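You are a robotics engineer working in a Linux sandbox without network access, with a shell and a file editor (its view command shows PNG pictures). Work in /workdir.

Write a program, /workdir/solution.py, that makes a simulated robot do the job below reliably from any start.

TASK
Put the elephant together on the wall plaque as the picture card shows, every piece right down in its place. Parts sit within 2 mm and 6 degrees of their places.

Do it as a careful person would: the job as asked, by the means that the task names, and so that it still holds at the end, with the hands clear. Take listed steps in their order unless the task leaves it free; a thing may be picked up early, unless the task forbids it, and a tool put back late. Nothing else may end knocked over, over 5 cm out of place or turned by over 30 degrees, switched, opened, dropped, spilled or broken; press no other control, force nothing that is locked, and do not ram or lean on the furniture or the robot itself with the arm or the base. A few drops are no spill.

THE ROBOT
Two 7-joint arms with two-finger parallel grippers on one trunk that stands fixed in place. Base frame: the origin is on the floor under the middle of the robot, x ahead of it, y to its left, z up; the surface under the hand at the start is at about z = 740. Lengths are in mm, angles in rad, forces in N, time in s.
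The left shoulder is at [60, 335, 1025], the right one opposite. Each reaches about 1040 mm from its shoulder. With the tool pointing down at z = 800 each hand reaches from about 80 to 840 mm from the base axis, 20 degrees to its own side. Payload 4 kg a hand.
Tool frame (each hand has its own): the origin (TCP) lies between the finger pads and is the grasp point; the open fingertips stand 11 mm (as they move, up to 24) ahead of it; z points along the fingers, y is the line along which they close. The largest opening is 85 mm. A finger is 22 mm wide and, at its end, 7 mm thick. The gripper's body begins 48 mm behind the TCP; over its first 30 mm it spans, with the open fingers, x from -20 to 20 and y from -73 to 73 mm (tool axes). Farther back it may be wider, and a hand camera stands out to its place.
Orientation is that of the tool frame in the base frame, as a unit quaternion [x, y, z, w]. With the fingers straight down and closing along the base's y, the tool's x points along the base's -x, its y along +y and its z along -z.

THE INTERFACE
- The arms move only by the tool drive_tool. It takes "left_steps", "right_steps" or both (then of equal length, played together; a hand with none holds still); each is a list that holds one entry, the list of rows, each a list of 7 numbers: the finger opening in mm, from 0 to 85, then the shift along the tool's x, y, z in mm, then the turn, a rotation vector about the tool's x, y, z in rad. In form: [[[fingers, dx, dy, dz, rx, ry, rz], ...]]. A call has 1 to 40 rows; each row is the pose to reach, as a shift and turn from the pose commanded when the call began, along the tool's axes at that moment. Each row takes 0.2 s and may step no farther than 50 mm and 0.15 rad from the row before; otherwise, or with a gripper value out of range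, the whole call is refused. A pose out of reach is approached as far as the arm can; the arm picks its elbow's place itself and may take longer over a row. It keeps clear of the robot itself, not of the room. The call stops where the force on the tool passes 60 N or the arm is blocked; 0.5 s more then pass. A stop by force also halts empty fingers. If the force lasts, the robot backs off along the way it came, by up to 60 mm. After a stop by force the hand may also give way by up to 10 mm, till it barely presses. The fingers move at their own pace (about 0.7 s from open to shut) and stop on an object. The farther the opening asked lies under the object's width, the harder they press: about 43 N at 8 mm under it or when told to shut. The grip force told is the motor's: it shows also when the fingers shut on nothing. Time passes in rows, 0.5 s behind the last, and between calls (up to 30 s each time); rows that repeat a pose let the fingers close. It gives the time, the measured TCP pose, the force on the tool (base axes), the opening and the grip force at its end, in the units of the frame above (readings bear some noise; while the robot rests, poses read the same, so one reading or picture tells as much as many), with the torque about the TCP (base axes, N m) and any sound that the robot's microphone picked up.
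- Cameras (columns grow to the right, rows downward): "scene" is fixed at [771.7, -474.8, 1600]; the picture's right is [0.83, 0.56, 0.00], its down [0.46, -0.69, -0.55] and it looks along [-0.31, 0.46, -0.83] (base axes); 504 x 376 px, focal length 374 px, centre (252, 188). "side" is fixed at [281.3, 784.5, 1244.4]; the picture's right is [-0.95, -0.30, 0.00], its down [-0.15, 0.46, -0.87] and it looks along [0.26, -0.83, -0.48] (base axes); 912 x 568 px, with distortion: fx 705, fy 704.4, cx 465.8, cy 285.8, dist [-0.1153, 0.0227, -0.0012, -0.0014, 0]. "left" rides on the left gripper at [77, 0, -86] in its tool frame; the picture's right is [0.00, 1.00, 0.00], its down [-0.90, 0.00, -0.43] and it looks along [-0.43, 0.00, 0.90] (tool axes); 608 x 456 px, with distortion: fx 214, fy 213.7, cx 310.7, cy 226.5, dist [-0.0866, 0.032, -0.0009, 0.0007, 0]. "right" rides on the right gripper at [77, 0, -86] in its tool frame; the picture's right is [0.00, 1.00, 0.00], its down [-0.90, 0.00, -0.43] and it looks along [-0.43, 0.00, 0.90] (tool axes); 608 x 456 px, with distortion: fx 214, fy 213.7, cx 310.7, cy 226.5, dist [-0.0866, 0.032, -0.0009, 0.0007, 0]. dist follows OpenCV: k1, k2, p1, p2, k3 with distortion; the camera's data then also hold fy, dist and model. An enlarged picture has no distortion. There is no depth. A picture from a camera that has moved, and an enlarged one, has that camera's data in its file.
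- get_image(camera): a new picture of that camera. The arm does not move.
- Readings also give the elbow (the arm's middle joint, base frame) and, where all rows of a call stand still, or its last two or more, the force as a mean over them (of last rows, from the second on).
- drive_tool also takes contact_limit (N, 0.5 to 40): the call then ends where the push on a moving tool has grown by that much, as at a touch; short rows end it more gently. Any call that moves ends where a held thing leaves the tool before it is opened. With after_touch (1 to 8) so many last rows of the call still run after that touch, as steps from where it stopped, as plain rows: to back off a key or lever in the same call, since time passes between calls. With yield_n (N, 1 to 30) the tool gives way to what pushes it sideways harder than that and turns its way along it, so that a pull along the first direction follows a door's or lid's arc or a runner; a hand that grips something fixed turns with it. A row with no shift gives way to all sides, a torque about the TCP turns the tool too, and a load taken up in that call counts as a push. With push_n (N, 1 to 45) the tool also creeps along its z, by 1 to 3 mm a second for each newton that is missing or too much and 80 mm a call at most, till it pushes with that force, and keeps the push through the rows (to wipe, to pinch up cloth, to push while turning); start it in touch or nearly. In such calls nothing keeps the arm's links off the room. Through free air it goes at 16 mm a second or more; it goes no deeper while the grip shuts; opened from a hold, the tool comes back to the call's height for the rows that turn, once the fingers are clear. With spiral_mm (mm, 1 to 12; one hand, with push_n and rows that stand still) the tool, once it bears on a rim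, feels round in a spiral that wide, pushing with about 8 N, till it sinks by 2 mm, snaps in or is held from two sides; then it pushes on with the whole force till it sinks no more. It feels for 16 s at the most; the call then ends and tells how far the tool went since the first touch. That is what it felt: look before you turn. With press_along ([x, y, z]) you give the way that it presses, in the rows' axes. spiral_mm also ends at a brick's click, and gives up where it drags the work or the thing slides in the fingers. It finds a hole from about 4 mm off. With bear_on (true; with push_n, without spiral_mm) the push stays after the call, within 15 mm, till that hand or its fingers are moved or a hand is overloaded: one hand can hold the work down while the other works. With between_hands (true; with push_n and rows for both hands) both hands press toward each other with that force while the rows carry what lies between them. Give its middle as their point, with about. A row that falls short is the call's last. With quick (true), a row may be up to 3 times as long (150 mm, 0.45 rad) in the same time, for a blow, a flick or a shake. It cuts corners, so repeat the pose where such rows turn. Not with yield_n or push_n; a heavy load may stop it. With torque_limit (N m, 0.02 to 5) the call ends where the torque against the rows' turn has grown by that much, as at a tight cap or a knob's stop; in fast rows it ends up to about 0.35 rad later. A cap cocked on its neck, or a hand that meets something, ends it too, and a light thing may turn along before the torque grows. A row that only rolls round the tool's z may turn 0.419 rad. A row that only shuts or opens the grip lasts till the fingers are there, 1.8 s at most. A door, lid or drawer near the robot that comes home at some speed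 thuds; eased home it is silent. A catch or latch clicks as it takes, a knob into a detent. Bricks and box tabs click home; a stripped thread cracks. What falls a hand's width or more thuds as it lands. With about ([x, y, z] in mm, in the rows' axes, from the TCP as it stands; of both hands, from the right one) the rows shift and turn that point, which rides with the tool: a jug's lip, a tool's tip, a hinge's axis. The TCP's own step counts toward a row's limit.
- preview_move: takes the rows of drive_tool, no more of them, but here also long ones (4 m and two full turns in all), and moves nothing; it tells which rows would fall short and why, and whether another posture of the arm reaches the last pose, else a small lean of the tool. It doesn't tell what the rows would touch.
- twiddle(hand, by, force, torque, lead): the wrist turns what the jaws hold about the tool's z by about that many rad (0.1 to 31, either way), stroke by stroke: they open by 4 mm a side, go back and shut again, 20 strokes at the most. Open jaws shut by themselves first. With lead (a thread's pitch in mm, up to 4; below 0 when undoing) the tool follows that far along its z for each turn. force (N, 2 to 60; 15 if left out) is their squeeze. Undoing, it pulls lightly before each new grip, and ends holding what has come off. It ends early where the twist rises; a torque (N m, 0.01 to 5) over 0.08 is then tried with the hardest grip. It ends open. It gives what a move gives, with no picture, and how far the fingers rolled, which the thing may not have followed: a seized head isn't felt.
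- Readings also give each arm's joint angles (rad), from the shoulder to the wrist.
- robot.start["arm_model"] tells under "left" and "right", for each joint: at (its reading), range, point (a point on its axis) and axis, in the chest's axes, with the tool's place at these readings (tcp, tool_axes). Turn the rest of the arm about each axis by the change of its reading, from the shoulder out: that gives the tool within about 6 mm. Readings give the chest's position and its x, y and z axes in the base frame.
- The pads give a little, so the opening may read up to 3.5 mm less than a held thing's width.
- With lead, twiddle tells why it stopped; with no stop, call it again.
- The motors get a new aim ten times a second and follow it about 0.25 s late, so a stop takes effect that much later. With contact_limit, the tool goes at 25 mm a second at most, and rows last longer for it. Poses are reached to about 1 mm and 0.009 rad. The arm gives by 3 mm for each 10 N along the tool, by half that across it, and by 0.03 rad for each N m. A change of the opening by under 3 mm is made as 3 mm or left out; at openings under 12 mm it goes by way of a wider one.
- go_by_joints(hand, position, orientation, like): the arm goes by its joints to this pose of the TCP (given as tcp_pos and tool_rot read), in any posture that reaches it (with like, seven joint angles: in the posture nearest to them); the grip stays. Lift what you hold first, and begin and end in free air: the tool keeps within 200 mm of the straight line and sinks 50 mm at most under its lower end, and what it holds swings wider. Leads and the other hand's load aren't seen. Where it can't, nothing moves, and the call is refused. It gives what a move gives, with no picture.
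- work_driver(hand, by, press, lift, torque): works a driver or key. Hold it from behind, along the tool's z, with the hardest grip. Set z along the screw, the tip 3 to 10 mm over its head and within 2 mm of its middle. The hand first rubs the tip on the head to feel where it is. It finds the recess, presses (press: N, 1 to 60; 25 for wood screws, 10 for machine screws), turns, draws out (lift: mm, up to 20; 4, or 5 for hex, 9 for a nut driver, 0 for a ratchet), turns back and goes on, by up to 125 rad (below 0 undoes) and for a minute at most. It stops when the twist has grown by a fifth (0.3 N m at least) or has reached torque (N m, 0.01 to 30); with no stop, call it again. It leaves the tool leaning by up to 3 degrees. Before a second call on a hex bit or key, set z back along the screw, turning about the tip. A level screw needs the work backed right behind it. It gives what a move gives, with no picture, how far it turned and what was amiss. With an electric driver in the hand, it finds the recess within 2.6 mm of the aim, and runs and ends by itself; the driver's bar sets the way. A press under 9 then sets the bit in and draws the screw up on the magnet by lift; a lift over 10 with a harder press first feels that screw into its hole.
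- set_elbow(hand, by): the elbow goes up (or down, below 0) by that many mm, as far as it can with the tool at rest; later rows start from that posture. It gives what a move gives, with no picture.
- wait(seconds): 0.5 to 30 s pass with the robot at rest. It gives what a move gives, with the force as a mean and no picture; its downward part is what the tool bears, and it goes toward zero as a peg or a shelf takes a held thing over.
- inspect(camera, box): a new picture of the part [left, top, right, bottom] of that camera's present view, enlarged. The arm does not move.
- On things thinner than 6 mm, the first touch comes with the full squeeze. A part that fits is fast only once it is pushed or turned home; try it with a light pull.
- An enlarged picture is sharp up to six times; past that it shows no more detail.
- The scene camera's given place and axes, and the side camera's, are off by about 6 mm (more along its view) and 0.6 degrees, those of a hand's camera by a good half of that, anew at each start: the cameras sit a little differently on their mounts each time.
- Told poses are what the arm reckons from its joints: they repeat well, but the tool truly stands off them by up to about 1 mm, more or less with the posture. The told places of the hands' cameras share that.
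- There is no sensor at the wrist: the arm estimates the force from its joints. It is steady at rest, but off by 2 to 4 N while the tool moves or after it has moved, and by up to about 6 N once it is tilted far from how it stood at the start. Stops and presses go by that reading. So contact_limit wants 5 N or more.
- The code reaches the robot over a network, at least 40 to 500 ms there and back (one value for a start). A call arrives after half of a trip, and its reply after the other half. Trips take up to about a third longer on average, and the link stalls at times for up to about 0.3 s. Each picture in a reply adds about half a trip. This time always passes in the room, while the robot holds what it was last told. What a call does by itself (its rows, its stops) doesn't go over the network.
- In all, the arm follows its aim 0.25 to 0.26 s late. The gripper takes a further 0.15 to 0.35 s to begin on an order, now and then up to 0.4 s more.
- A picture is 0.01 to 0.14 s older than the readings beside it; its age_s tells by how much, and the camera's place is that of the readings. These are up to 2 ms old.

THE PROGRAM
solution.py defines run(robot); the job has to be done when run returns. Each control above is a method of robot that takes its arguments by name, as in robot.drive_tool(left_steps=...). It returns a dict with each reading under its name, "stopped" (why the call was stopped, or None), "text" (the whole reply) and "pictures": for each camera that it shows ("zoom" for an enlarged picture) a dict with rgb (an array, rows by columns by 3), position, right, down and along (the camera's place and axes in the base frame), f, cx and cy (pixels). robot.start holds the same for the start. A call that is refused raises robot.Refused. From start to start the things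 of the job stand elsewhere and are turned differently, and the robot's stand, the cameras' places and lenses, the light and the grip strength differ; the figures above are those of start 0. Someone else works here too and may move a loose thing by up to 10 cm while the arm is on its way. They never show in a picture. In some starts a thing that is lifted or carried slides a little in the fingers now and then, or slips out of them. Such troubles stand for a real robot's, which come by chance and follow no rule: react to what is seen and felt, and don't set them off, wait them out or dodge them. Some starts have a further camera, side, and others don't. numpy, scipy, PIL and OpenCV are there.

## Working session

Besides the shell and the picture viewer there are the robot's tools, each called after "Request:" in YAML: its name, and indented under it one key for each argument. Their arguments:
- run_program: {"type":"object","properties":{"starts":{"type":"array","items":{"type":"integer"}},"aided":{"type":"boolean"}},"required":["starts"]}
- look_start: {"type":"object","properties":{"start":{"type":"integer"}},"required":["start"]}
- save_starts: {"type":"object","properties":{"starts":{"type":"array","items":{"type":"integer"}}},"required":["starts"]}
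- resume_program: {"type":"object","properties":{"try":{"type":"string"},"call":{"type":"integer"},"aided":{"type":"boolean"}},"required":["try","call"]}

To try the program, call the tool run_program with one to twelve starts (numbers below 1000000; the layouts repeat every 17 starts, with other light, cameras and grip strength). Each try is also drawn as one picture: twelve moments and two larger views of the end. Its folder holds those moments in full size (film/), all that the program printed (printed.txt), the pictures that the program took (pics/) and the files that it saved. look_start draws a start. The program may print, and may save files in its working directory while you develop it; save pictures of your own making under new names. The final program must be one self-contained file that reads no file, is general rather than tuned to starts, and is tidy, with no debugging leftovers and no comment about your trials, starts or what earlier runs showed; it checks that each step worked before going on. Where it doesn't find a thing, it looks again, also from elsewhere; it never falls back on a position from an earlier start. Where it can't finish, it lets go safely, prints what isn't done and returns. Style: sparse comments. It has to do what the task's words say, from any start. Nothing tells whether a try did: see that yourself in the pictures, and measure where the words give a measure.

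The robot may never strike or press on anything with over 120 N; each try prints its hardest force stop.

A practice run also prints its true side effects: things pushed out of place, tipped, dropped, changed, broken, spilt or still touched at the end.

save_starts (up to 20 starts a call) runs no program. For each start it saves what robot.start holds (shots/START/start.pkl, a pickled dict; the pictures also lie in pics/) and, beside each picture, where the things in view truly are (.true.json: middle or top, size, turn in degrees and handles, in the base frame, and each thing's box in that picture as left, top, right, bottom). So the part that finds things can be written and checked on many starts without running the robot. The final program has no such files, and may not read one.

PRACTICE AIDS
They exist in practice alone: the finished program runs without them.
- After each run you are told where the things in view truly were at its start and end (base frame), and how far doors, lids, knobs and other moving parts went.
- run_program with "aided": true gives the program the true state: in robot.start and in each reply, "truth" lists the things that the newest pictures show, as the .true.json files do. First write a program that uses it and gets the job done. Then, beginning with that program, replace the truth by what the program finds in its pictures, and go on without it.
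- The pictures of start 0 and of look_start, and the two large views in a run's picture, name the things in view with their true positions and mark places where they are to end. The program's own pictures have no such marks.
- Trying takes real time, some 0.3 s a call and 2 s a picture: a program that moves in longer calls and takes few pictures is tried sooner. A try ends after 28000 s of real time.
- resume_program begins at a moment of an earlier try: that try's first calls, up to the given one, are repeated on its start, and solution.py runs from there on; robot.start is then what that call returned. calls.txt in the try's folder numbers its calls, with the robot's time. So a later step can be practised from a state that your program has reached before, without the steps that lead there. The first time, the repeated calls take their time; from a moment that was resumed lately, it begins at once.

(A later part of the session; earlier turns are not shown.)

```bash
cd /workdir && cat src/c_vision.py src/d_arm.py
```

```text
# ---------------------------------------------------------------- seeing

def has_colour(rgb, colour):
    log = np.log(rgb + 8.0)
    a, b = log[..., 0] - log[..., 1], log[..., 1] - log[..., 2]
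    warm = (a - 0.4 * b > 0.16) & (a > 0.3) & (rgb[..., 0] - rgb[..., 1] > 18)
    if colour == "orange":
        overexposed = (rgb[..., 0] > 238) & (a > 0.1) & (b > 0.38) & (b < 0.55 + a)
        return warm | overexposed
    if colour == "red":
        return warm & ((b < 0.3 * a) | (a - 0.45 * b > 0.6))
    if colour == "yellow":
        return (b > 0.72) & (a > -0.1) & (a < 0.45 * b)
    if colour == "green":
        return (a < -0.15) & (b > 0.12 - 0.2 * a)
    return (a < -0.15) & (b < 0.12 - 0.2 * a)


# A view, with masks of the gripper and of things that have the sought colour, and what is about.
Sight = namedtuple("Sight", "view gripper alike relief")


class View:
    """An undistorted picture, the camera's pose, and the gripper that shows in it."""

    def __init__(self, rgb, focal, centre, camera, tool, opening):
        self.rgb, self.focal, self.centre = rgb, focal, np.asarray(centre, float)
        self.camera, self.tool, self.opening = camera, tool, opening

    @property
    def eye(self):
        return self.camera[:3, 3]

    def moved(self, T):
        return View(self.rgb, self.focal, self.centre, T @ self.camera, T @ self.tool, self.opening)

    def project(self, world):
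        local = (world - self.eye) @ self.camera[:3, :3]
        return local[..., :2] / np.maximum(local[..., 2:], 5) * self.focal + self.centre

    def ground(self, pixel, z):
        ray = (pixel - self.centre) / self.focal @ self.camera[:3, :2].T + self.camera[:3, 2]
        return self.eye + ray * (z - self.eye[2]) / np.minimum(ray[..., 2:], -1e-3)

    def scale(self, point):
        return self.focal / max((point - self.eye) @ self.camera[:3, 2], 5)

    def contains(self, pixels, margin):
        size = np.array(self.rgb.shape[1::-1])
        return np.all((pixels > margin) & (pixels < size - 1 - margin), -1)

    def blank(self):
        return np.zeros(self.rgb.shape[:2], np.uint8)

    def gripper_mask(self):
        mask = self.blank()
        parts = [np.vstack([finger_points(self.opening, side), grid((-18, 18), [30 * side], [-48])])
                 for side in (1, -1)]
        for part in parts + [grid((-20, 20), (-73, 73), (-48, -60))]:
            pixels = self.project(apply(self.tool, part)).astype(np.float32)
            fill(mask, cv2.convexHull(pixels)[:, 0])
        return grow(mask, self.focal / 70)

    def cut(self, corner, size, factor):
        """A rescaled part of this view, and the matrix that cuts it out."""
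        warp = np.c_[factor * np.eye(2), -factor * np.asarray(corner)]
        smooth = cv2.GaussianBlur(self.rgb, (0, 0), 0.35 / factor)
        rgb = cv2.warpAffine(smooth, warp, tuple(int(v * factor) for v in size))
        return View(rgb, self.focal * factor, (self.centre - corner) * factor, self.camera,
                    self.tool, self.opening), warp


def grow(mask, radius):
    width = 2 * max(1, round(radius)) + 1
    return cv2.dilate(mask, cv2.getStructuringElement(cv2.MORPH_ELLIPSE, (width, width)))


def edge_offsets(view, colour, pixels, normals, scale, reach):
    """How far along each normal the colour really ends, in pixels; nan where it does not."""
    step = max(0.4, 0.1 * scale)
    inner = round(max(scale, 3) / step)
    outer = round(max(1.2 * scale, 0.65 * reach * scale, 3.5) / step)
    span = round(max(reach * scale, 2.5) / step)
    ticks = np.arange(-span - 2 * inner, span + inner + outer + 1)
    where = (pixels[:, None] + ticks[:, None] * step * normals[:, None]).astype(np.float32)
    profile = cv2.remap(view.rgb, where[..., 0], where[..., 1], cv2.INTER_LINEAR,
                        borderMode=cv2.BORDER_REPLICATE)
    total = np.cumsum(has_colour(profile, colour), 1)
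    k = np.arange(-span, span + 1) + span + 2 * inner
    drop = (total[:, k] - total[:, k - inner]) / inner - (total[:, k + outer] - total[:, k]) / outer
    best = np.argmax(drop - 0.2 * np.abs(ticks[k]) / span, 1)
    rows, rough = np.arange(len(pixels))[:, None], k[best][:, None]

    # Sharpen on the part of the inner colour that light and shade outside cannot change.
    inside = profile[rows, rough - np.arange(inner // 2, inner + inner // 2)].mean(1)
    outside = unit(profile[rows, rough + np.arange(inner // 2, outer + 1)].mean(1) + 1)
    weights = unit(inside - (inside * outside).sum(1, keepdims=True) * outside)
    signal = (profile * weights[:, None]).sum(2)
    fall = -gaussian_filter1d(signal, max(0.7 / step, 1.5), axis=1, order=1)
    near = np.arange(-inner, inner // 2 + 1)
    window = fall[rows, rough + near]
    peak = np.maximum(window - 0.6 * window.max(1, keepdims=True), 0) + 1e-9
    offsets = (ticks[rough[:, 0]] + (peak * near).sum(1) / peak.sum(1)) * step
    return np.where(drop[rows[:, 0], best] > 0.45, offsets, np.nan)


def match_edges(thing, T, sight, reach):
    """Visible model edges with their picture normals and the pixels at which they are found."""
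    view, gripper, alike, relief = sight
    edges = thing.edges(apply(np.linalg.inv(T), view.eye))
    world = apply(T, edges.at)
    pixels = view.project(world)
    scale = view.scale(T[:3, 3])
    along = unit(view.project(apply(T, edges.at + 0.1 * edges.along)) - pixels)
    normals = np.c_[along[:, 1], -along[:, 0]]
    outward = view.project(apply(T, edges.at + 0.1 * edges.out)) - pixels
    normals *= np.sign((outward * normals).sum(1, keepdims=True))
    keep = view.contains(pixels, 8) & (lookup(gripper, pixels) == 0)
    keep &= ~relief.hides(world, view.eye)
    keep &= (edges.size * scale > 5) & (edges.size > 1.5 * reach)
    if isinstance(thing, Piece):
        label = thing.labels(view, T, alike.shape)
        beyond = lookup(alike | label, pixels + normals * (2 * scale + 1))
        keep &= np.isfinite(edges.size) | (beyond == 0)
        keep &= lookup(label, pixels - normals * max(1.3 * scale, 3)) == 1
    at, pixels, normals = edges.at[keep], pixels[keep], normals[keep]
    offsets = edge_offsets(view, thing.colour, pixels, normals, scale, reach) if len(at) else at[:, 0]
    return at, normals, pixels + offsets[:, None] * normals, scale


def fit(thing, start, sights, spread, reach, frame=None):
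    """Fit a pose to the edges in the sights; gives it and the share of the edges that agree.

    spread is the doubt in start, as shifts and turns in frame (by default the thing's own), and
    reach is how far off an edge is looked for.
    """
    frame = start if frame is None else frame
    local = np.linalg.inv(frame) @ start
    prior = np.diag(1 / np.square(spread))
    if thing.round:
        prior[3:, 3:] += 1e7 * np.outer(local[:3, 2], local[:3, 2])
    moved = frame
    for span in [reach, reach, max(reach * 0.7, 1), max(reach * 0.45, 1), 1.2, 1.0, 0.9]:
        matches = [(sight.view, *match_edges(thing, moved @ local, sight, span)) for sight in sights]
        for _ in range(3):
            hessian, gradient = prior.copy(), prior @ twist(np.linalg.inv(frame) @ moved)
            agree = []
            for view, at, normals, found, scale in matches:
                at = apply(local, at)
                to_camera = np.linalg.inv(view.camera) @ moved
                seen = apply(to_camera, at)
                rays = seen[:, :2] / seen[:, 2:]
                error = ((rays * view.focal + view.centre - found) * normals).sum(1)
                error = np.nan_to_num(error, nan=1e4)
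                slope = np.c_[normals, -(normals * rays).sum(1)] * view.focal / seen[:, 2:]
                slope = slope @ to_camera[:3, :3]
                jacobian = np.c_[slope, np.cross(at, slope)]
                noise = math.hypot(0.3, 0.12 * scale)
                limit = max(3 * noise, span * scale * (1.2 if span > 1.5 else 0.5))
                weight = 0.3 / noise ** 2 * np.maximum(1 - (error / limit) ** 2, 0) ** 2
                hessian += jacobian.T @ (jacobian * weight[:, None])
                gradient += jacobian.T @ (weight * error)
                agree.append(np.sum(np.abs(error) < 3 * noise) / max(len(error), 30))
            step = -np.linalg.solve(hessian, gradient)
            moved = moved @ pose(step[:3], step[3:])
    return moved @ local, min(agree)


def template(piece, T, view, size):
    """Weights for (own colour, maybe own colour, yellow) pixels, and the pixel of the origin."""
    shift = size / 2 - view.project(piece.centre(T))
    view = View(None, view.focal, view.centre + shift, view.camera, None, None)
    label = piece.labels(view, T, (size, size))
    halo = (grow(label, 3) > 0) & (label == 0)
    x, y, w, h = cv2.boundingRect(halo.astype(np.uint8))
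    weights = np.dstack([-1.0 * halo - 1.5 * (label > 1), label == 1, 2.0 * (label == 2)])
    weights = weights[y:y + h, x:x + w].astype(np.float32)
    return weights / np.maximum(weights, 0).sum(), size / 2 - np.array([x, y])


def covered(sight):
    return (sight.gripper | grow(sight.alike, sight.view.focal / 150)) > 0


def patches(piece, sight):
    """Patches that might be the piece, as their border pixels and the height that they lie on."""
    view = sight.view
    own = (has_colour(view.rgb, piece.colour) & ~covered(sight)).astype(np.uint8)
    own = grow(cv2.morphologyEx(own, cv2.MORPH_OPEN, np.ones((2, 2), np.uint8)), view.focal / 150)
    for contour in cv2.findContours(own, cv2.RETR_EXTERNAL, cv2.CHAIN_APPROX_NONE)[0]:
        border = contour[:, 0]
        support = sight.relief.support(view.ground(border.mean(0), TABLE_Z + 25))
        if support is not None:
            scale = view.scale(view.ground(border.mean(0), support))
            if (cv2.contourArea(contour) > 0.3 * piece.area * scale ** 2
                    and np.ptp(border, 0).max() < 260 * scale):
                yield border, support


def colour_layers(piece, sight, cloud):
    """A small view of some points, and its layers for the templates."""
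    pixels, scale = sight.view.project(cloud), sight.view.scale(cloud.mean(0))
    margin = (12 + 0.4 * np.abs(piece.outline).max()) * scale
    part, warp = sight.view.cut(pixels.min(0) - margin, np.ptp(pixels, 0) + 2 * margin,
                                (1.6 if piece.round else 0.8) / scale)
    hidden = cv2.warpAffine(covered(sight).astype(np.uint8), warp, part.rgb.shape[1::-1],
                            borderValue=1) > 0
    sure = has_colour(part.rgb, piece.colour) & ~hidden
    layers = np.dstack([sure, sure + 0.6 * hidden, has_colour(part.rgb, "yellow")])
    return part, layers.astype(np.float32)


def best_match(piece, T, part, layers):
    """The score and the middle of the piece where it matches best, if it is shifted from T."""
    weights, origin = template(piece, T, part, 130)
    if np.any(np.greater(weights.shape, layers.shape)):
        return np.r_[0, piece.centre(T)]
    _, score, _, corner = cv2.minMaxLoc(cv2.matchTemplate(layers, weights, cv2.TM_CCORR))
    return np.r_[score, part.ground(corner + origin, piece.centre(T)[2])]


def candidates(piece, sights, upset):
    """Rough poses of a piece on the patches of its colour, as (score, pose), best first."""
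    view, found = sights[-1].view, []
    for border, support in patches(piece, sights[-1]):
        cloud = view.ground(border, support + piece.height / 2)
        parts = [colour_layers(piece, sight, cloud) for sight in sights]
        scored = []
        for turn, height in piece.attitudes(upset):
            attitude = turn @ np.linalg.inv(piece.middle)
            place = pose(view.ground(border.mean(0), support + height)) @ attitude
            score, *middle = np.mean([best_match(piece, place, *part) for part in parts], 0)
            scored.append((score, pose(middle) @ attitude))
        found += sorted(scored, key=lambda entry: -entry[0])[:14 if upset else 1]
    return sorted((entry for entry in found if entry[0] > 0.4), key=lambda entry: -entry[0])


def plaque_guesses(view):
    """Poses of teal rectangles of the plaque's size, either way round."""
    z = TABLE_Z + BOARD_THICKNESS - BOARD_Z
    teal = has_colour(view.rgb, "teal").astype(np.uint8)
    teal = cv2.morphologyEx(teal, cv2.MORPH_OPEN, np.ones((2, 2), np.uint8))
    teal = cv2.morphologyEx(teal, cv2.MORPH_CLOSE, np.ones((5, 5), np.uint8))
    for contour in cv2.findContours(teal, cv2.RETR_EXTERNAL, cv2.CHAIN_APPROX_SIMPLE)[0]:
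        flat = view.ground(contour[:, 0], z)[:, :2].astype(np.float32)
        centre, size, angle = cv2.minAreaRect(flat)
        if np.allclose(sorted(size, reverse=True), PLAQUE_SIZE, rtol=0.15):
            yaw = math.radians(angle + (90 if size[0] < size[1] else 0))
            yield from (pose((*centre, z), (yaw + half) * UP) for half in (0, math.pi))


# ---------------------------------------------------------------- the arms

class Setback(Exception):
    """A step did not work out; the piece has to be looked for again."""


class Arm:
    def __init__(self, robot, hand):
        self.robot, self.hand, self.reply = robot, hand, robot.start
        self.side = 1 if hand == "left" else -1
        self.shoulder = np.add(robot.start["chest position"], (60, 335 * self.side, 0))
        lens = robot.start["pictures"][hand]
        self.lens = np.array([[lens["f"], 0, lens["cx"]], [0, lens["f"], lens["cy"]], [0, 0, 1]])
        self.distortion = np.array(lens.get("dist", np.zeros(5)), float)
        self.picture_size = np.array(lens["rgb"].shape[1::-1], float)
        self.mount = pose(CAMERA_AXES.T @ CAMERA_AT)
        self.offset = np.zeros(3)
        self.opening = 85.0
        self.held = self.grip = self.width = None
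        self.aim, self.cramped = self.tool, False

    def reading(self, name):
        return self.reply[f"{self.hand}_{name}"]

    @property
    def tool(self):
        return pose(self.offset + self.reading("tcp_pos"),
                    Rotation.from_quat(self.reading("tool_rot")).as_matrix())

    def wrist(self, T):
        return T[:3, 3] - WRIST_LENGTH * T[:3, 2] - self.shoulder

    def bearing(self, T):
        x, y, _ = self.wrist(T)
        return math.atan2(y, x)

    def winding(self, T, middle=math.pi - 0.27):
        """How far the last joint is turned from the stop at which the camera faces the robot."""
        turn = self.side * (yaw_and_lean(T)[0] - self.bearing(T))
        return middle + math.remainder(turn - middle, 2 * math.pi)

    def reaches(self, T):
        wrist = self.wrist(T)
        span = np.linalg.norm(wrist)
        if not 320 < span < WRIST_REACH:
            return False
        droop = math.acos((span ** 2 + 314 ** 2 - 421 ** 2) / (2 * span * 314))
        hinge = unit(np.cross(UP, wrist))
        forearm = pose(turn=droop * hinge)[:3, :3] @ wrist / span
        # A hand that is not bent down from the forearm would make the wrist flip over.
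        return (forearm @ T[:3, 2] > -0.3 and np.cross(hinge, forearm) @ T[:3, 2] > 0.2
                and 0.25 < self.winding(T) < 2 * math.pi - 0.75)

    def path(self, waypoints, step, turn):
        """Poses through the waypoints that turn the wrist the way round that it can go."""
        def state(T, winding):
            return np.r_[T[:3, 3], self.bearing(T) + self.side * winding, yaw_and_lean(T)[1]]

        last = state(self.tool, self.winding(self.tool, math.pi - self.reading("joint angles")[6]))
        poses = []
        for T in waypoints:
            change = state(T, self.winding(T)) - last
            count = max(np.linalg.norm(change[:3]) / step, np.linalg.norm(change[3:]) / turn)
            for share in np.linspace(0, 1, int(count) + 2)[1:]:
                between = last + share * change
                poses.append(tool_pose(between[:3], between[3], between[4:]))
            last = last + change
        return poses

    def rows(self, poses):
        steps = np.array([twist(np.linalg.inv(self.aim) @ T) for T in poses])
        for before, turn in zip(steps[:, 3:], steps[1:, 3:]):
            if np.linalg.norm(turn - before) > math.pi:
                turn -= 2 * math.pi * unit(turn)
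        return {f"{self.hand}_steps": [[[float(self.opening), *step] for step in steps.tolist()]]}

    def drive(self, poses, **options):
        """Run through the poses; True if the last one is reached."""
        self.reply = self.robot.drive_tool(**self.rows(poses), **options)
        miss = twist(np.linalg.inv(poses[-1]) @ self.tool)
        reached = np.linalg.norm(miss[:3]) < 2.5 and np.linalg.norm(miss[3:]) < 0.025
        free = reached and not self.reply["stopped"]
        self.aim = poses[-1] @ pose(0.3 * miss[:3], 0.3 * miss[3:]) if free else self.tool
        if self.held:
            self.held.pose = self.tool @ self.grip
            if self.reading("opening") < self.opening + 1.5:
                self.held = None
                raise Setback("it slipped out of the fingers")
        return reached

    def move(self, *waypoints, step=40.0):
        for _ in range(3):
            poses = self.path(waypoints, step, 0.12) + [waypoints[-1]] * SETTLING_ROWS
            for first in range(0, len(poses), 24):
                reached = self.drive(poses[first:first + 24])
                if self.reply["stopped"]:
                    raise Setback("the arm was stopped on its way")
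            if reached:
                return
            waypoints = waypoints[-1:]
        self.cramped = True
        raise Setback("the arm fell short")

    def uncramp(self):
        """Go back to the posture of the start, by the joints."""
        with contextlib.suppress(Setback):
            self.move(lifted(self.tool, 120))
        position, orientation, joints = (list(self.robot.start[f"{self.hand}_{name}"])
                                         for name in ("tcp_pos", "tool_rot", "joint angles"))
        self.reply = self.robot.go_by_joints(hand=self.hand, position=position,
                                             orientation=orientation, like=joints)
        self.aim, self.cramped = self.tool, False

    def lower(self, *waypoints, force=7.0):
        """Go on till the end or a touch; gives the way that is left."""
        self.drive(self.path(waypoints, 3.5, 0.12)[:40], contact_limit=force)
        return np.linalg.norm(waypoints[-1][:3, 3] - self.tool[:3, 3])

    def press(self, force):
        """Push straight down, circling a little so that nothing jams."""
        sway = [pose((x, y, 0)) @ self.tool for x, y in circle((0, 0), 0.8, 8)]
        self.drive([self.tool] * 2 + sway + [self.tool] * 2, push_n=force,
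                   press_along=list(map(float, -self.tool[2, :3])))

    def set_fingers(self, opening, rows=3):
        self.opening = float(np.clip(opening, 0, 85))
        self.drive([self.aim] * rows)

    def can_follow(self, waypoints):
        poses = self.path(waypoints, 250.0, 0.8)[:40]
        return "fall short" not in self.robot.preview_move(**self.rows(poses))["text"]

    def look(self, region=None, margin=12.0):
        """A picture enlarged to some points with a margin in mm, or else the whole view."""
        size, middle = self.picture_size, self.picture_size / 2
        if region is not None:
            camera = self.tool @ pose(turn=CAMERA_AXES) @ self.mount
            seen = apply(np.linalg.inv(camera), region)
            seen[:, 2] = np.maximum(seen[:, 2], np.abs(seen[:, :2]).max(1) / 1.5)
            pixels = cv2.projectPoints(seen, np.zeros(3), np.zeros(3), self.lens, self.distortion)[0]
            border = margin * self.lens[0, 0] / seen[:, 2].mean()
            low = np.maximum(pixels.min((0, 1)) - border, 0)
            high = np.minimum(pixels.max((0, 1)) + border, size)
            size = size * np.clip(((high - low) / size).max(), 0.2, 1)
            middle = np.clip((low + high) / 2, size / 2, self.picture_size - size / 2)
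        box = [int(v) for v in np.r_[middle - size / 2, middle + size / 2]]
        shot = self.robot.inspect(camera=self.hand, box=box)["pictures"]["zoom"]
        axes = Rotation.from_matrix(np.transpose([shot["right"], shot["down"], shot["along"]]))
        camera = pose(self.tool[:3, 3], axes.as_matrix()) @ self.mount
        rgb = cv2.GaussianBlur(np.asarray(shot["rgb"], np.float32), (0, 0), 0.7)
        return View(rgb, shot["f"], (shot["cx"] - 0.5, shot["cy"] - 0.5), camera, self.tool,
                    self.reading("opening"))


class Relief:
    """Heights of the table, the card, the board and some things on it, grown by 2 mm."""
    CORNER = np.array([-550.0, -400.0])

    def __init__(self, board, things, card_span):
        self.to_board = np.linalg.inv(board)
        self.heights = np.full((800, 1100), BOARD_Z - BOARD_THICKNESS, np.float32)
        sides = [BOARD_X, BOARD_Y]
        self.add(board, RECTANGLE * np.ptp(sides, 1) + np.mean(sides, 1), BOARD_Z)
        for thing in things:
            if tilt(thing.pose) < 0.7:
                self.add(thing.pose, thing.outline, thing.height)
                for peg in thing.pegs:
                    self.add(thing.pose, peg, thing.height + PEG_HEIGHT)
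            else:
                cloud = apply(self.to_board @ thing.pose, thing.points)
                hull = cv2.convexHull(cloud[:, :2].astype(np.float32))[:, 0]
                self.add(board, hull, cloud[:, 2].max())
        self.top = self.heights.max()
        y, x = np.ogrid[:800, :1100]
        beside_card = (x + self.CORNER[0] < card_span[0]) | (x + self.CORNER[0] > card_span[1])
        behind = y + self.CORNER[1] - CARD_FOOT - 80 * beside_card
        card = BOARD_Z - BOARD_THICKNESS + CARD_SLOPE * behind
        self.heights = grow(np.maximum(self.heights, card.astype(np.float32)), 2)

    def add(self, T, polygon, z):
        face = apply(self.to_board @ T, at_height(polygon, z))
        layer = np.full_like(self.heights, -1e3)
        fill(layer, face[:, :2] - self.CORNER, float(face[:, 2].max()))
        np.maximum(self.heights, layer, out=self.heights)

    def gaps(self, cloud):
        cloud = apply(self.to_board, cloud)
        return cloud[:, 2] - lookup(self.heights, cloud[:, :2] - self.CORNER)

    def clearance(self, T, cloud):
        return self.gaps(apply(T, cloud)).min()

    def hides(self, cloud, eye):
        rays = unit(eye - cloud)
        return np.any([self.gaps(cloud + way * rays) < -2 for way in (1, 4, 8, 13, 20, 30)], 0)

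    def support(self, point):
        """The height on which a piece would lie there; None off the working area."""
        x, y, _ = apply(self.to_board, point)
        if abs(x) < 520 and -300 < y < CARD_FOOT + 35:
            return point[2] - np.median(self.gaps(patch(point, 8)))
        return None
```

```bash
cd /workdir && sed -n 1,380p src/e_job.py
```

```text
# ---------------------------------------------------------------- the job

Pick = namedtuple("Pick", "cost arm grasp opening")


def levelled(T, z=None):
    """The pose without its tilt, and at another height if one is given."""
    x, y, own = T[:3, 3]
    yaw = math.atan2(T[1, 0] - T[0, 1], T[0, 0] + T[1, 1])
    return pose((x, y, own if z is None else z), yaw * UP)


def turned(T, yaw):
    return pose(T[:3, 3], yaw * UP) @ pose(turn=T[:3, :3])


def squared_up(piece, T):
    """The pose with the piece's face exactly level or upright, if it is nearly so."""
    square = round(tilt(T) / (math.pi / 2)) * math.pi / 2
    if abs(tilt(T) - square) > 0.3:
        return None
    correction = pose(turn=(square - tilt(T)) * unit(np.cross(UP, T[:3, 2])))
    return pose(piece.centre(T)) @ correction @ pose(-piece.centre(T)) @ T


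YAWS = sorted(np.arange(-11, 13) * math.pi / 12, key=abs)
PLAQUE_CORNERS = at_height(Plaque.outline, 0)
CLOSE_LOOKS = [(150, 150), (350, 140), (350, -60), (150, -130), (0, 0), (-150, -130), (-350, -60),
               (-350, 140), (-150, 150)]


class Job:
    def __init__(self, robot):
        self.robot = robot
        self.arms = [Arm(robot, "left"), Arm(robot, "right")]
        self.pieces = elephant()
        self.plaque = Plaque(self.pieces)
        self.board = self.active = None
        self.tried = Counter()
        self.card_span = (-math.inf, math.inf)

    # -------- getting about

    def relief(self, without=None):
        return Relief(self.plaque.pose if self.board is None else self.board,
                      [thing for thing in [self.plaque, *self.pieces]
                       if thing.pose is not None and thing is not without], self.card_span)

    def raised(self, arm, T, relief, opening=None):
        """The pose, lifted as far as the hand and its load need to pass over everything."""
        cloud = gripper_points(arm.opening if opening is None else opening)
        if arm.held:
            cloud = np.vstack([cloud, apply(arm.grip, arm.held.points)])
        over_all = self.board[2, 3] + max(CARRY_HEIGHT, relief.top + 9)
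        return lifted(T, max(0, over_all - apply(T, cloud)[:, 2].min(),
                             9 - relief.clearance(T, cloud)))

    def rise(self, arm):
        arm.move(self.raised(arm, arm.tool, self.relief(arm.held)), step=20.0)

    def travel(self, arm, target, opening=None):
        """Bring the hand to the target, or to a safe height over it."""
        if self.active not in (None, arm):
            self.park(self.active)
        self.active = arm
        relief = self.relief(arm.held)
        if self.raised(arm, arm.tool, relief)[2, 3] > arm.tool[2, 3] + 8:
            self.rise(arm)
        if opening is not None:
            arm.opening = opening
        arm.move(*[self.raised(arm, T, relief) for T in arm.path([target], 110.0, 0.35)],
                 step=25.0 if arm.held else 40.0)

    def park(self, arm):
        aside = tool_pose(arm.shoulder + (320, 105 * arm.side, -15), arm.side * 1.0)
        if self.board is None:
            arm.move(aside)
        else:
            self.travel(arm, aside, 85)
        self.active = None

    def viewpoint(self, arm, point, radius, offset, like=None):
        """A tool pose near `like` that shows a round patch from about point + offset."""
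        yaw = yaw_and_lean(arm.tool if like is None else like)[0]
        winding = arm.winding(arm.tool if like is None else like)
        homeward = unit((arm.shoulder - point) * (1, 1, 0))
        options = []
        for back, turn, pitch in itertools.product((0, 40, 90, 150, 220, 300), YAWS, (0, 0.2, 0.4)):
            eye = point + offset + back * homeward
            T = tool_pose(eye, yaw + turn) @ pose(turn=(0, pitch, 0)) @ pose(-CAMERA_AT)
            x, y, z = CAMERA_AXES.T @ T[:3, :3].T @ (point - eye)
            half = math.atan(radius / np.linalg.norm(point - eye))
            cropped = max(abs(math.atan2(y, z) + 0.2), abs(math.atan2(x, z)) - 0.25) + half - 0.6
            options.append((back / 40 + abs(arm.winding(T) - winding) + 2 * pitch
                            + 20 * max(cropped, 0), T))
        for _, T in sorted(options, key=lambda option: option[0]):
            if arm.reaches(T):
                return T
        raise Setback("there is no place to look from")

    def look_at(self, arm, point, radius, offset, like=None):
        self.travel(arm, self.viewpoint(arm, point, radius, offset, like),
                    None if arm.held else 85)
        return arm.look(patch(point, radius), 0)

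    def nearest_arm(self, point):
        return min(self.arms, key=lambda arm: np.linalg.norm(arm.shoulder - point)
                   - (100 if arm is self.active else 0))

    # -------- knowing where things are

    def sight(self, view, thing):
        alike = view.blank()
        if thing.colour == "orange":
            border = ring(Plaque.outline, 10)[0]
            for outline, z, value in ((border, BOARD_Z, 1), (border, 0, 0), (points("painted legs"), 0, 1)):
                fill(alike, view.project(apply(self.plaque.pose, at_height(outline, z))), value)
        colours = ("orange", "red") if thing.colour == "orange" else (thing.colour,)
        for other in self.pieces:
            if other is not thing and other.pose is not None and other.colour in colours:
                other.draw(alike, view, other.pose)
        if thing.colour == "green" and thing.base.seated:
            for dot in circle((0, 0), DOT_RING, 18):
                fill(alike, view.project(apply(self.goal(thing), patch((*dot, thing.entry), 2.4))))
        return Sight(view, view.gripper_mask(), alike, self.relief(thing))

    def set_plaque(self, T):
        for piece in self.pieces:
            if piece.seated:
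                piece.pose = T @ np.linalg.inv(self.plaque.pose) @ piece.pose
        self.plaque.pose = T

    def spot_plaque(self, view):
        last, fits = self.plaque.pose, []
        for guess in plaque_guesses(view):
            if last is None or guess[:3, 0] @ last[:3, 0] > 0:
                self.set_plaque(guess)
                fits.append(fit(self.plaque, guess, [self.sight(view, self.plaque)],
                                (8, 8, 8, 0.02, 0.02, 0.05), 8.0))
        T, share = max(fits, key=lambda result: result[1], default=(None, 0))
        found = share > GOOD_FIT
        self.set_plaque(levelled(T, None if last is None else last[2, 3]) if found else last)
        return found

    def find_plaque(self, arm):
        for x, y in ((480, 150), (520, 0), (420, 300), (600, 150)):
            target = tool_pose((x, y * arm.side, TABLE_Z + 270), arm.side * 1.0)
            if self.board is None:
                arm.move(target)
            else:
                self.travel(arm, target)
            ahead = grid((400, 800), (-250, 300), [TABLE_Z])
            if self.spot_plaque(arm.look(ahead, 0)) or self.spot_plaque(arm.look()):
                return
        raise Setback("the plaque cannot be found")

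    def track_plaque(self, view):
        start = levelled(self.plaque.pose, self.board[2, 3])
        sights = [self.sight(view, self.plaque)]
        T, share = max((fit(self.plaque, start, sights, (3, 3, 0.6, 0.002, 0.002, 0.02), reach)
                        for reach in (1.8, 4.0)), key=lambda result: result[1])
        if share > GOOD_FIT - 0.15:
            self.set_plaque(T)
        return share > GOOD_FIT - 0.15

    def spot_card(self, views):
        """Find how far the picture card reaches to the sides, by the teal of its picture."""
        line = grid(np.arange(-450, 451, 5), [CARD_FOOT + 36], [15])
        teal = np.zeros(len(line), bool)
        for view in views:
            pixels = view.project(apply(self.board, line))
            teal |= (has_colour(lookup(view.rgb, pixels), "teal") & view.contains(pixels, 2)
                     & (lookup(view.gripper_mask(), pixels) == 0))
        if teal.sum() > 15 and 300 < np.ptp(line[teal, 0]) < 360:
            self.card_span = (line[teal, 0].min() - CARD_MARGIN, line[teal, 0].max() + CARD_MARGIN)

    def calibrate(self, arm):
        """Find how the hand camera sits from views of the plaque, and its height by a touch."""
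        centre, seen = self.plaque.pose[:3, 3].copy(), []
        for winding, shift in ((0.6, (-60, 70)), (0.6, (-60, -70)), (2.1, (0, 0)), (3.7, (30, 0))):
            like = tool_pose(centre, arm.bearing(tool_pose(centre, 0)) + arm.side * winding)
            view = self.look_at(arm, centre, 130, np.r_[shift, 240], like)
            T, share = fit(self.plaque, self.plaque.pose, [self.sight(view, self.plaque)],
                           (8, 8, 8, 0.03, 0.03, 0.03), 9.0)
            if share > GOOD_FIT:
                seen.append((view.camera, apply(np.linalg.inv(view.camera) @ T, PLAQUE_CORNERS)))
        if len(seen) < 3:
            return False

        def errors(v):
            corners = apply(self.plaque.pose @ pose(v[6:9], v[9:]), PLAQUE_CORNERS)
            misses = [apply(camera @ pose(v[:3], v[3:6]), local) - corners for camera, local in seen]
            return np.r_[np.ravel(misses) / 0.3, v[:6] / (4, 4, 4, 0.006, 0.006, 0.006)]

        best = least_squares(errors, np.zeros(12), x_scale="jac").x
        arm.mount = arm.mount @ pose(best[:3], best[3:6])
        plaque = self.plaque.pose @ pose(best[6:9], best[9:])

        bare = apply(plaque, (-50, -40, 0))
        touch = turned(tool_pose(bare + fingertip(16) * UP, 0), yaw_and_lean(arm.tool)[0])
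        if not arm.reaches(lifted(touch, CARRY_HEIGHT)):
            touch[:3, 3] = apply(plaque, (105, -55, fingertip(16)))
        self.travel(arm, touch, 16)
        arm.move(lifted(touch, 12))
        arm.lower(lifted(touch, -9), force=6.0)
        error = arm.tool[2, 3] - touch[2, 3]
        self.rise(arm)
        if abs(error) < 8:
            arm.mount = pose(CAMERA_AXES.T @ (-error * UP)) @ arm.mount
            plaque = lifted(plaque, error)
        if arm is self.arms[0]:
            self.board = self.plaque.pose = levelled(plaque)
        else:
            arm.offset = (self.board[2, 3] - plaque[2, 3]) * UP
        return True

    def sights(self, piece, guess, views):
        """Of two views the first is shifted, so that the arm's errors don't make their rays miss."""
        sights = [self.sight(view, piece) for view in views]
        if len(views) == 2:
            centres = [piece.centre(fit(piece, guess, [sight], (3, 3, 2, 0.03, 0.03, 0.1), 3.0)[0])
                       for sight in sights]
            across = unit(np.cross(centres[0] - views[0].eye, centres[1] - views[1].eye))
            miss = np.clip((centres[1] - centres[0]) @ across, -1.5, 1.5)
            sights[0] = sights[0]._replace(view=views[0].moved(pose(miss * across)))
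        return sights

    def resting_pose(self, piece, guess, views):
        """Fit a piece that lies somewhere; it is taken as level unless a tilt fits better."""
        sights = self.sights(piece, guess, views)
        T, share = fit(piece, guess, sights, (5, 5, 3, 0.15, 0.15, 0.15), 5.0)
        if share < 0.9:
            T, share = max((T, share), fit(piece, T, sights, (3, 3, 2, 0.1, 0.1, 0.1), 3.0),
                           key=lambda result: result[1])
        level = squared_up(piece, T)
        if level is None:
            return T, share
        level, level_share = fit(piece, level, sights, (2, 2, 2, 1e-4, 1e-4, 0.05), 2.5,
                                 pose(piece.centre(level)))
        return (level, level_share) if level_share > share - 0.06 else (T, share)

    def sightings(self, piece, views, upset):
        """Poses in which the views show the piece, each with its merit."""
        sights = [self.sight(view, piece) for view in views]
        rough = candidates(piece, sights, upset)[:14 if upset else 2]
        if rough and piece.pose is not None:
            rough.append((rough[0][0], piece.pose))
        for score, guess in rough:
            T, share = self.resting_pose(piece, guess, views)
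            shown = views[-1].contains(views[-1].project(apply(T, piece.points)), 0).mean()
            change = twist(np.linalg.inv(guess @ piece.middle) @ T @ piece.middle)
            gaps = sights[0].relief.gaps(apply(T, piece.points))
            if (share > GOOD_FIT + 0.1 * (len(views) == 1) and shown > 0.8
                    and gaps.min() < 10 and gaps.mean() > -7
                    and np.linalg.norm(change[:3]) < 20 and np.linalg.norm(change[3:]) < 0.7):
                yield share + score - 0.04 * tilt(T), piece, T

    def spot_pieces(self, views, wanted, upset=False):
        """Give poses to those of the wanted pieces that are seen; upset also tries toppled ones."""
        fits = [entry for piece in wanted
                for entry in self.sightings(piece, views, upset or piece.round)]
        view, taken, spotted = views[-1], views[-1].blank(), []
        for _, piece, T in sorted(fits, key=lambda entry: -entry[0]):
            if piece not in spotted and not lookup(taken, view.project(piece.centre(T)[None])):
                piece.pose = T
                piece.draw(taken, view, T)
                spotted.append(piece)
        return spotted

    def missing(self):
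        return [piece for piece in self.pieces if piece.pose is None]

    def look_round(self, arm, cloud, across=None, like=None):
        """Two views of some points from opposite sides, by default their long ones."""
        centre = cloud.mean(0)
        radius = np.linalg.norm(cloud - centre, axis=1).max() + 35
        if across is None:
            across = np.linalg.eigh(np.cov(cloud[:, :2].T))[1][:, 0]
        return [self.look_at(arm, centre, radius, np.r_[aside * unit(across), 175], like)
                for aside in (-100, 100)]

    def examine_strays(self, view, examined):
        """Look closely at patches that no known piece explains; a toppled one may lie there."""
        for piece in self.missing():
            for border, support in patches(piece, self.sight(view, piece)):
                cloud = view.ground(border, support + 10)
                centre = cloud.mean(0)
                if piece.pose is None and all(math.dist(centre, old) > 25 for old in examined):
                    examined.append(centre)
                    with contextlib.suppress(Setback):
                        views = self.look_round(self.nearest_arm(centre), cloud)
                        self.spot_pieces(views, self.missing(), upset=True)

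    def look_down(self, point, radius):
        point = np.r_[point[:2], self.board[2, 3]]
        return self.look_at(self.nearest_arm(point), point, radius, (radius + 120) * UP)

    def look_for_plaque(self):
        view = self.look_down(self.plaque.pose[:3, 3], 170)
        if not (self.track_plaque(view) or self.spot_plaque(view)):
            self.find_plaque(self.active)
        return view

    def search(self, near=None):
        """Find the plaque and all loose pieces anew: widely at first, then from close by."""
        for piece in self.pieces:
            if not piece.seated:
                piece.pose = None
        views, examined = [self.look_for_plaque()], []
        self.spot_pieces(views, self.missing())
        wide = [] if near is None else [(near, 120)]
        wide += [(apply(self.board, (x, 50, 0)), 190) for x in (-240, 240)]
        close = [[(apply(self.board, (x, y, 0)), 150)] for x, y in CLOSE_LOOKS]
        for looks in [wide, *close]:
            for point, radius in looks:
                if self.missing():
                    views.append(self.look_down(point, radius))
                    self.spot_pieces(views[-1:], self.missing())
            self.spot_card(views)
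            while views:
                self.examine_strays(views.pop(0), examined)

    # -------- choosing a way

    def picks(self, piece, T, relief):
        """Grasps that an arm can take on the piece at T, best first."""
        options = []
        for grasp in piece.grasps:
            tool = T @ grasp.tool
            if tool[2, 2] > -0.55 or abs(tool[2, 1]) > 0.45:
                continue
            arms = [arm for arm in self.arms if arm.reaches(lifted(tool, 45))]
            if not arms or relief.clearance(tool, gripper_points(grasp.width - 1)) < 0.8:
                continue
            for play, extra in ((22, 0), (14, 0.3), (8, 1)):
                opening = min(grasp.width + play, 85)
                if min(relief.clearance(tool, gripper_points(o))
                       for o in (opening, (opening + grasp.width) / 2)) > 0.8:
                    cost = (grasp.cost + extra + 3 * abs(tool[2, 1]) + 6 * (1 + tool[2, 2])
                            + 2 * self.tried[id(grasp)])
                    options += [Pick(cost + np.linalg.norm(arm.wrist(tool)) / 400
                                     + abs(arm.winding(tool) - 2.6) / 10, arm, grasp, opening)
                                for arm in arms]
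                    break
        return sorted(options, key=lambda pick: pick.cost)

    @staticmethod
    def can_let_go(arm, tool, width, relief):
        return arm.reaches(lifted(tool, 40)) and all(
            relief.clearance(tool, gripper_points(opening)) > 0.2 for opening in (width, width + 6))

    def goal(self, piece):
        if piece.base is None or not piece.base.seated:
            return self.plaque.pose @ piece.home
        return piece.base.pose @ np.linalg.inv(piece.base.home) @ piece.home

    def in_the_way(self, piece):
        """The loose pieces that lie on the place of this one."""
        to_place = np.linalg.inv(self.goal(piece))
        return [other for other in self.pieces
                if other is not piece and not other.seated and other.pose is not None
                and depth_in(piece.outline, apply(to_place @ other.pose, other.points)[:, :2]).max() > 0]

    def ready(self, piece):
        return (piece.base is None or piece.base.seated) and not self.in_the_way(piece)

    def to_seat(self, piece, arm, grip, width, now, relief):
        """The tool pose that puts the piece in its place, if the hand can take it."""
        goal = self.goal(piece)
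        goals = [goal]
        if piece.round:
            yaw = twist(np.linalg.inv(goal) @ levelled(now @ grip))[5]
            goals = [goal @ pose(turn=(yaw + turn) * UP) for turn in YAWS]
        for goal in goals:
            tool = goal @ np.linalg.inv(grip)
            if tool[2, 2] > -0.9:
                break
            if self.can_let_go(arm, tool, width, relief):
                return tool
        return None
```

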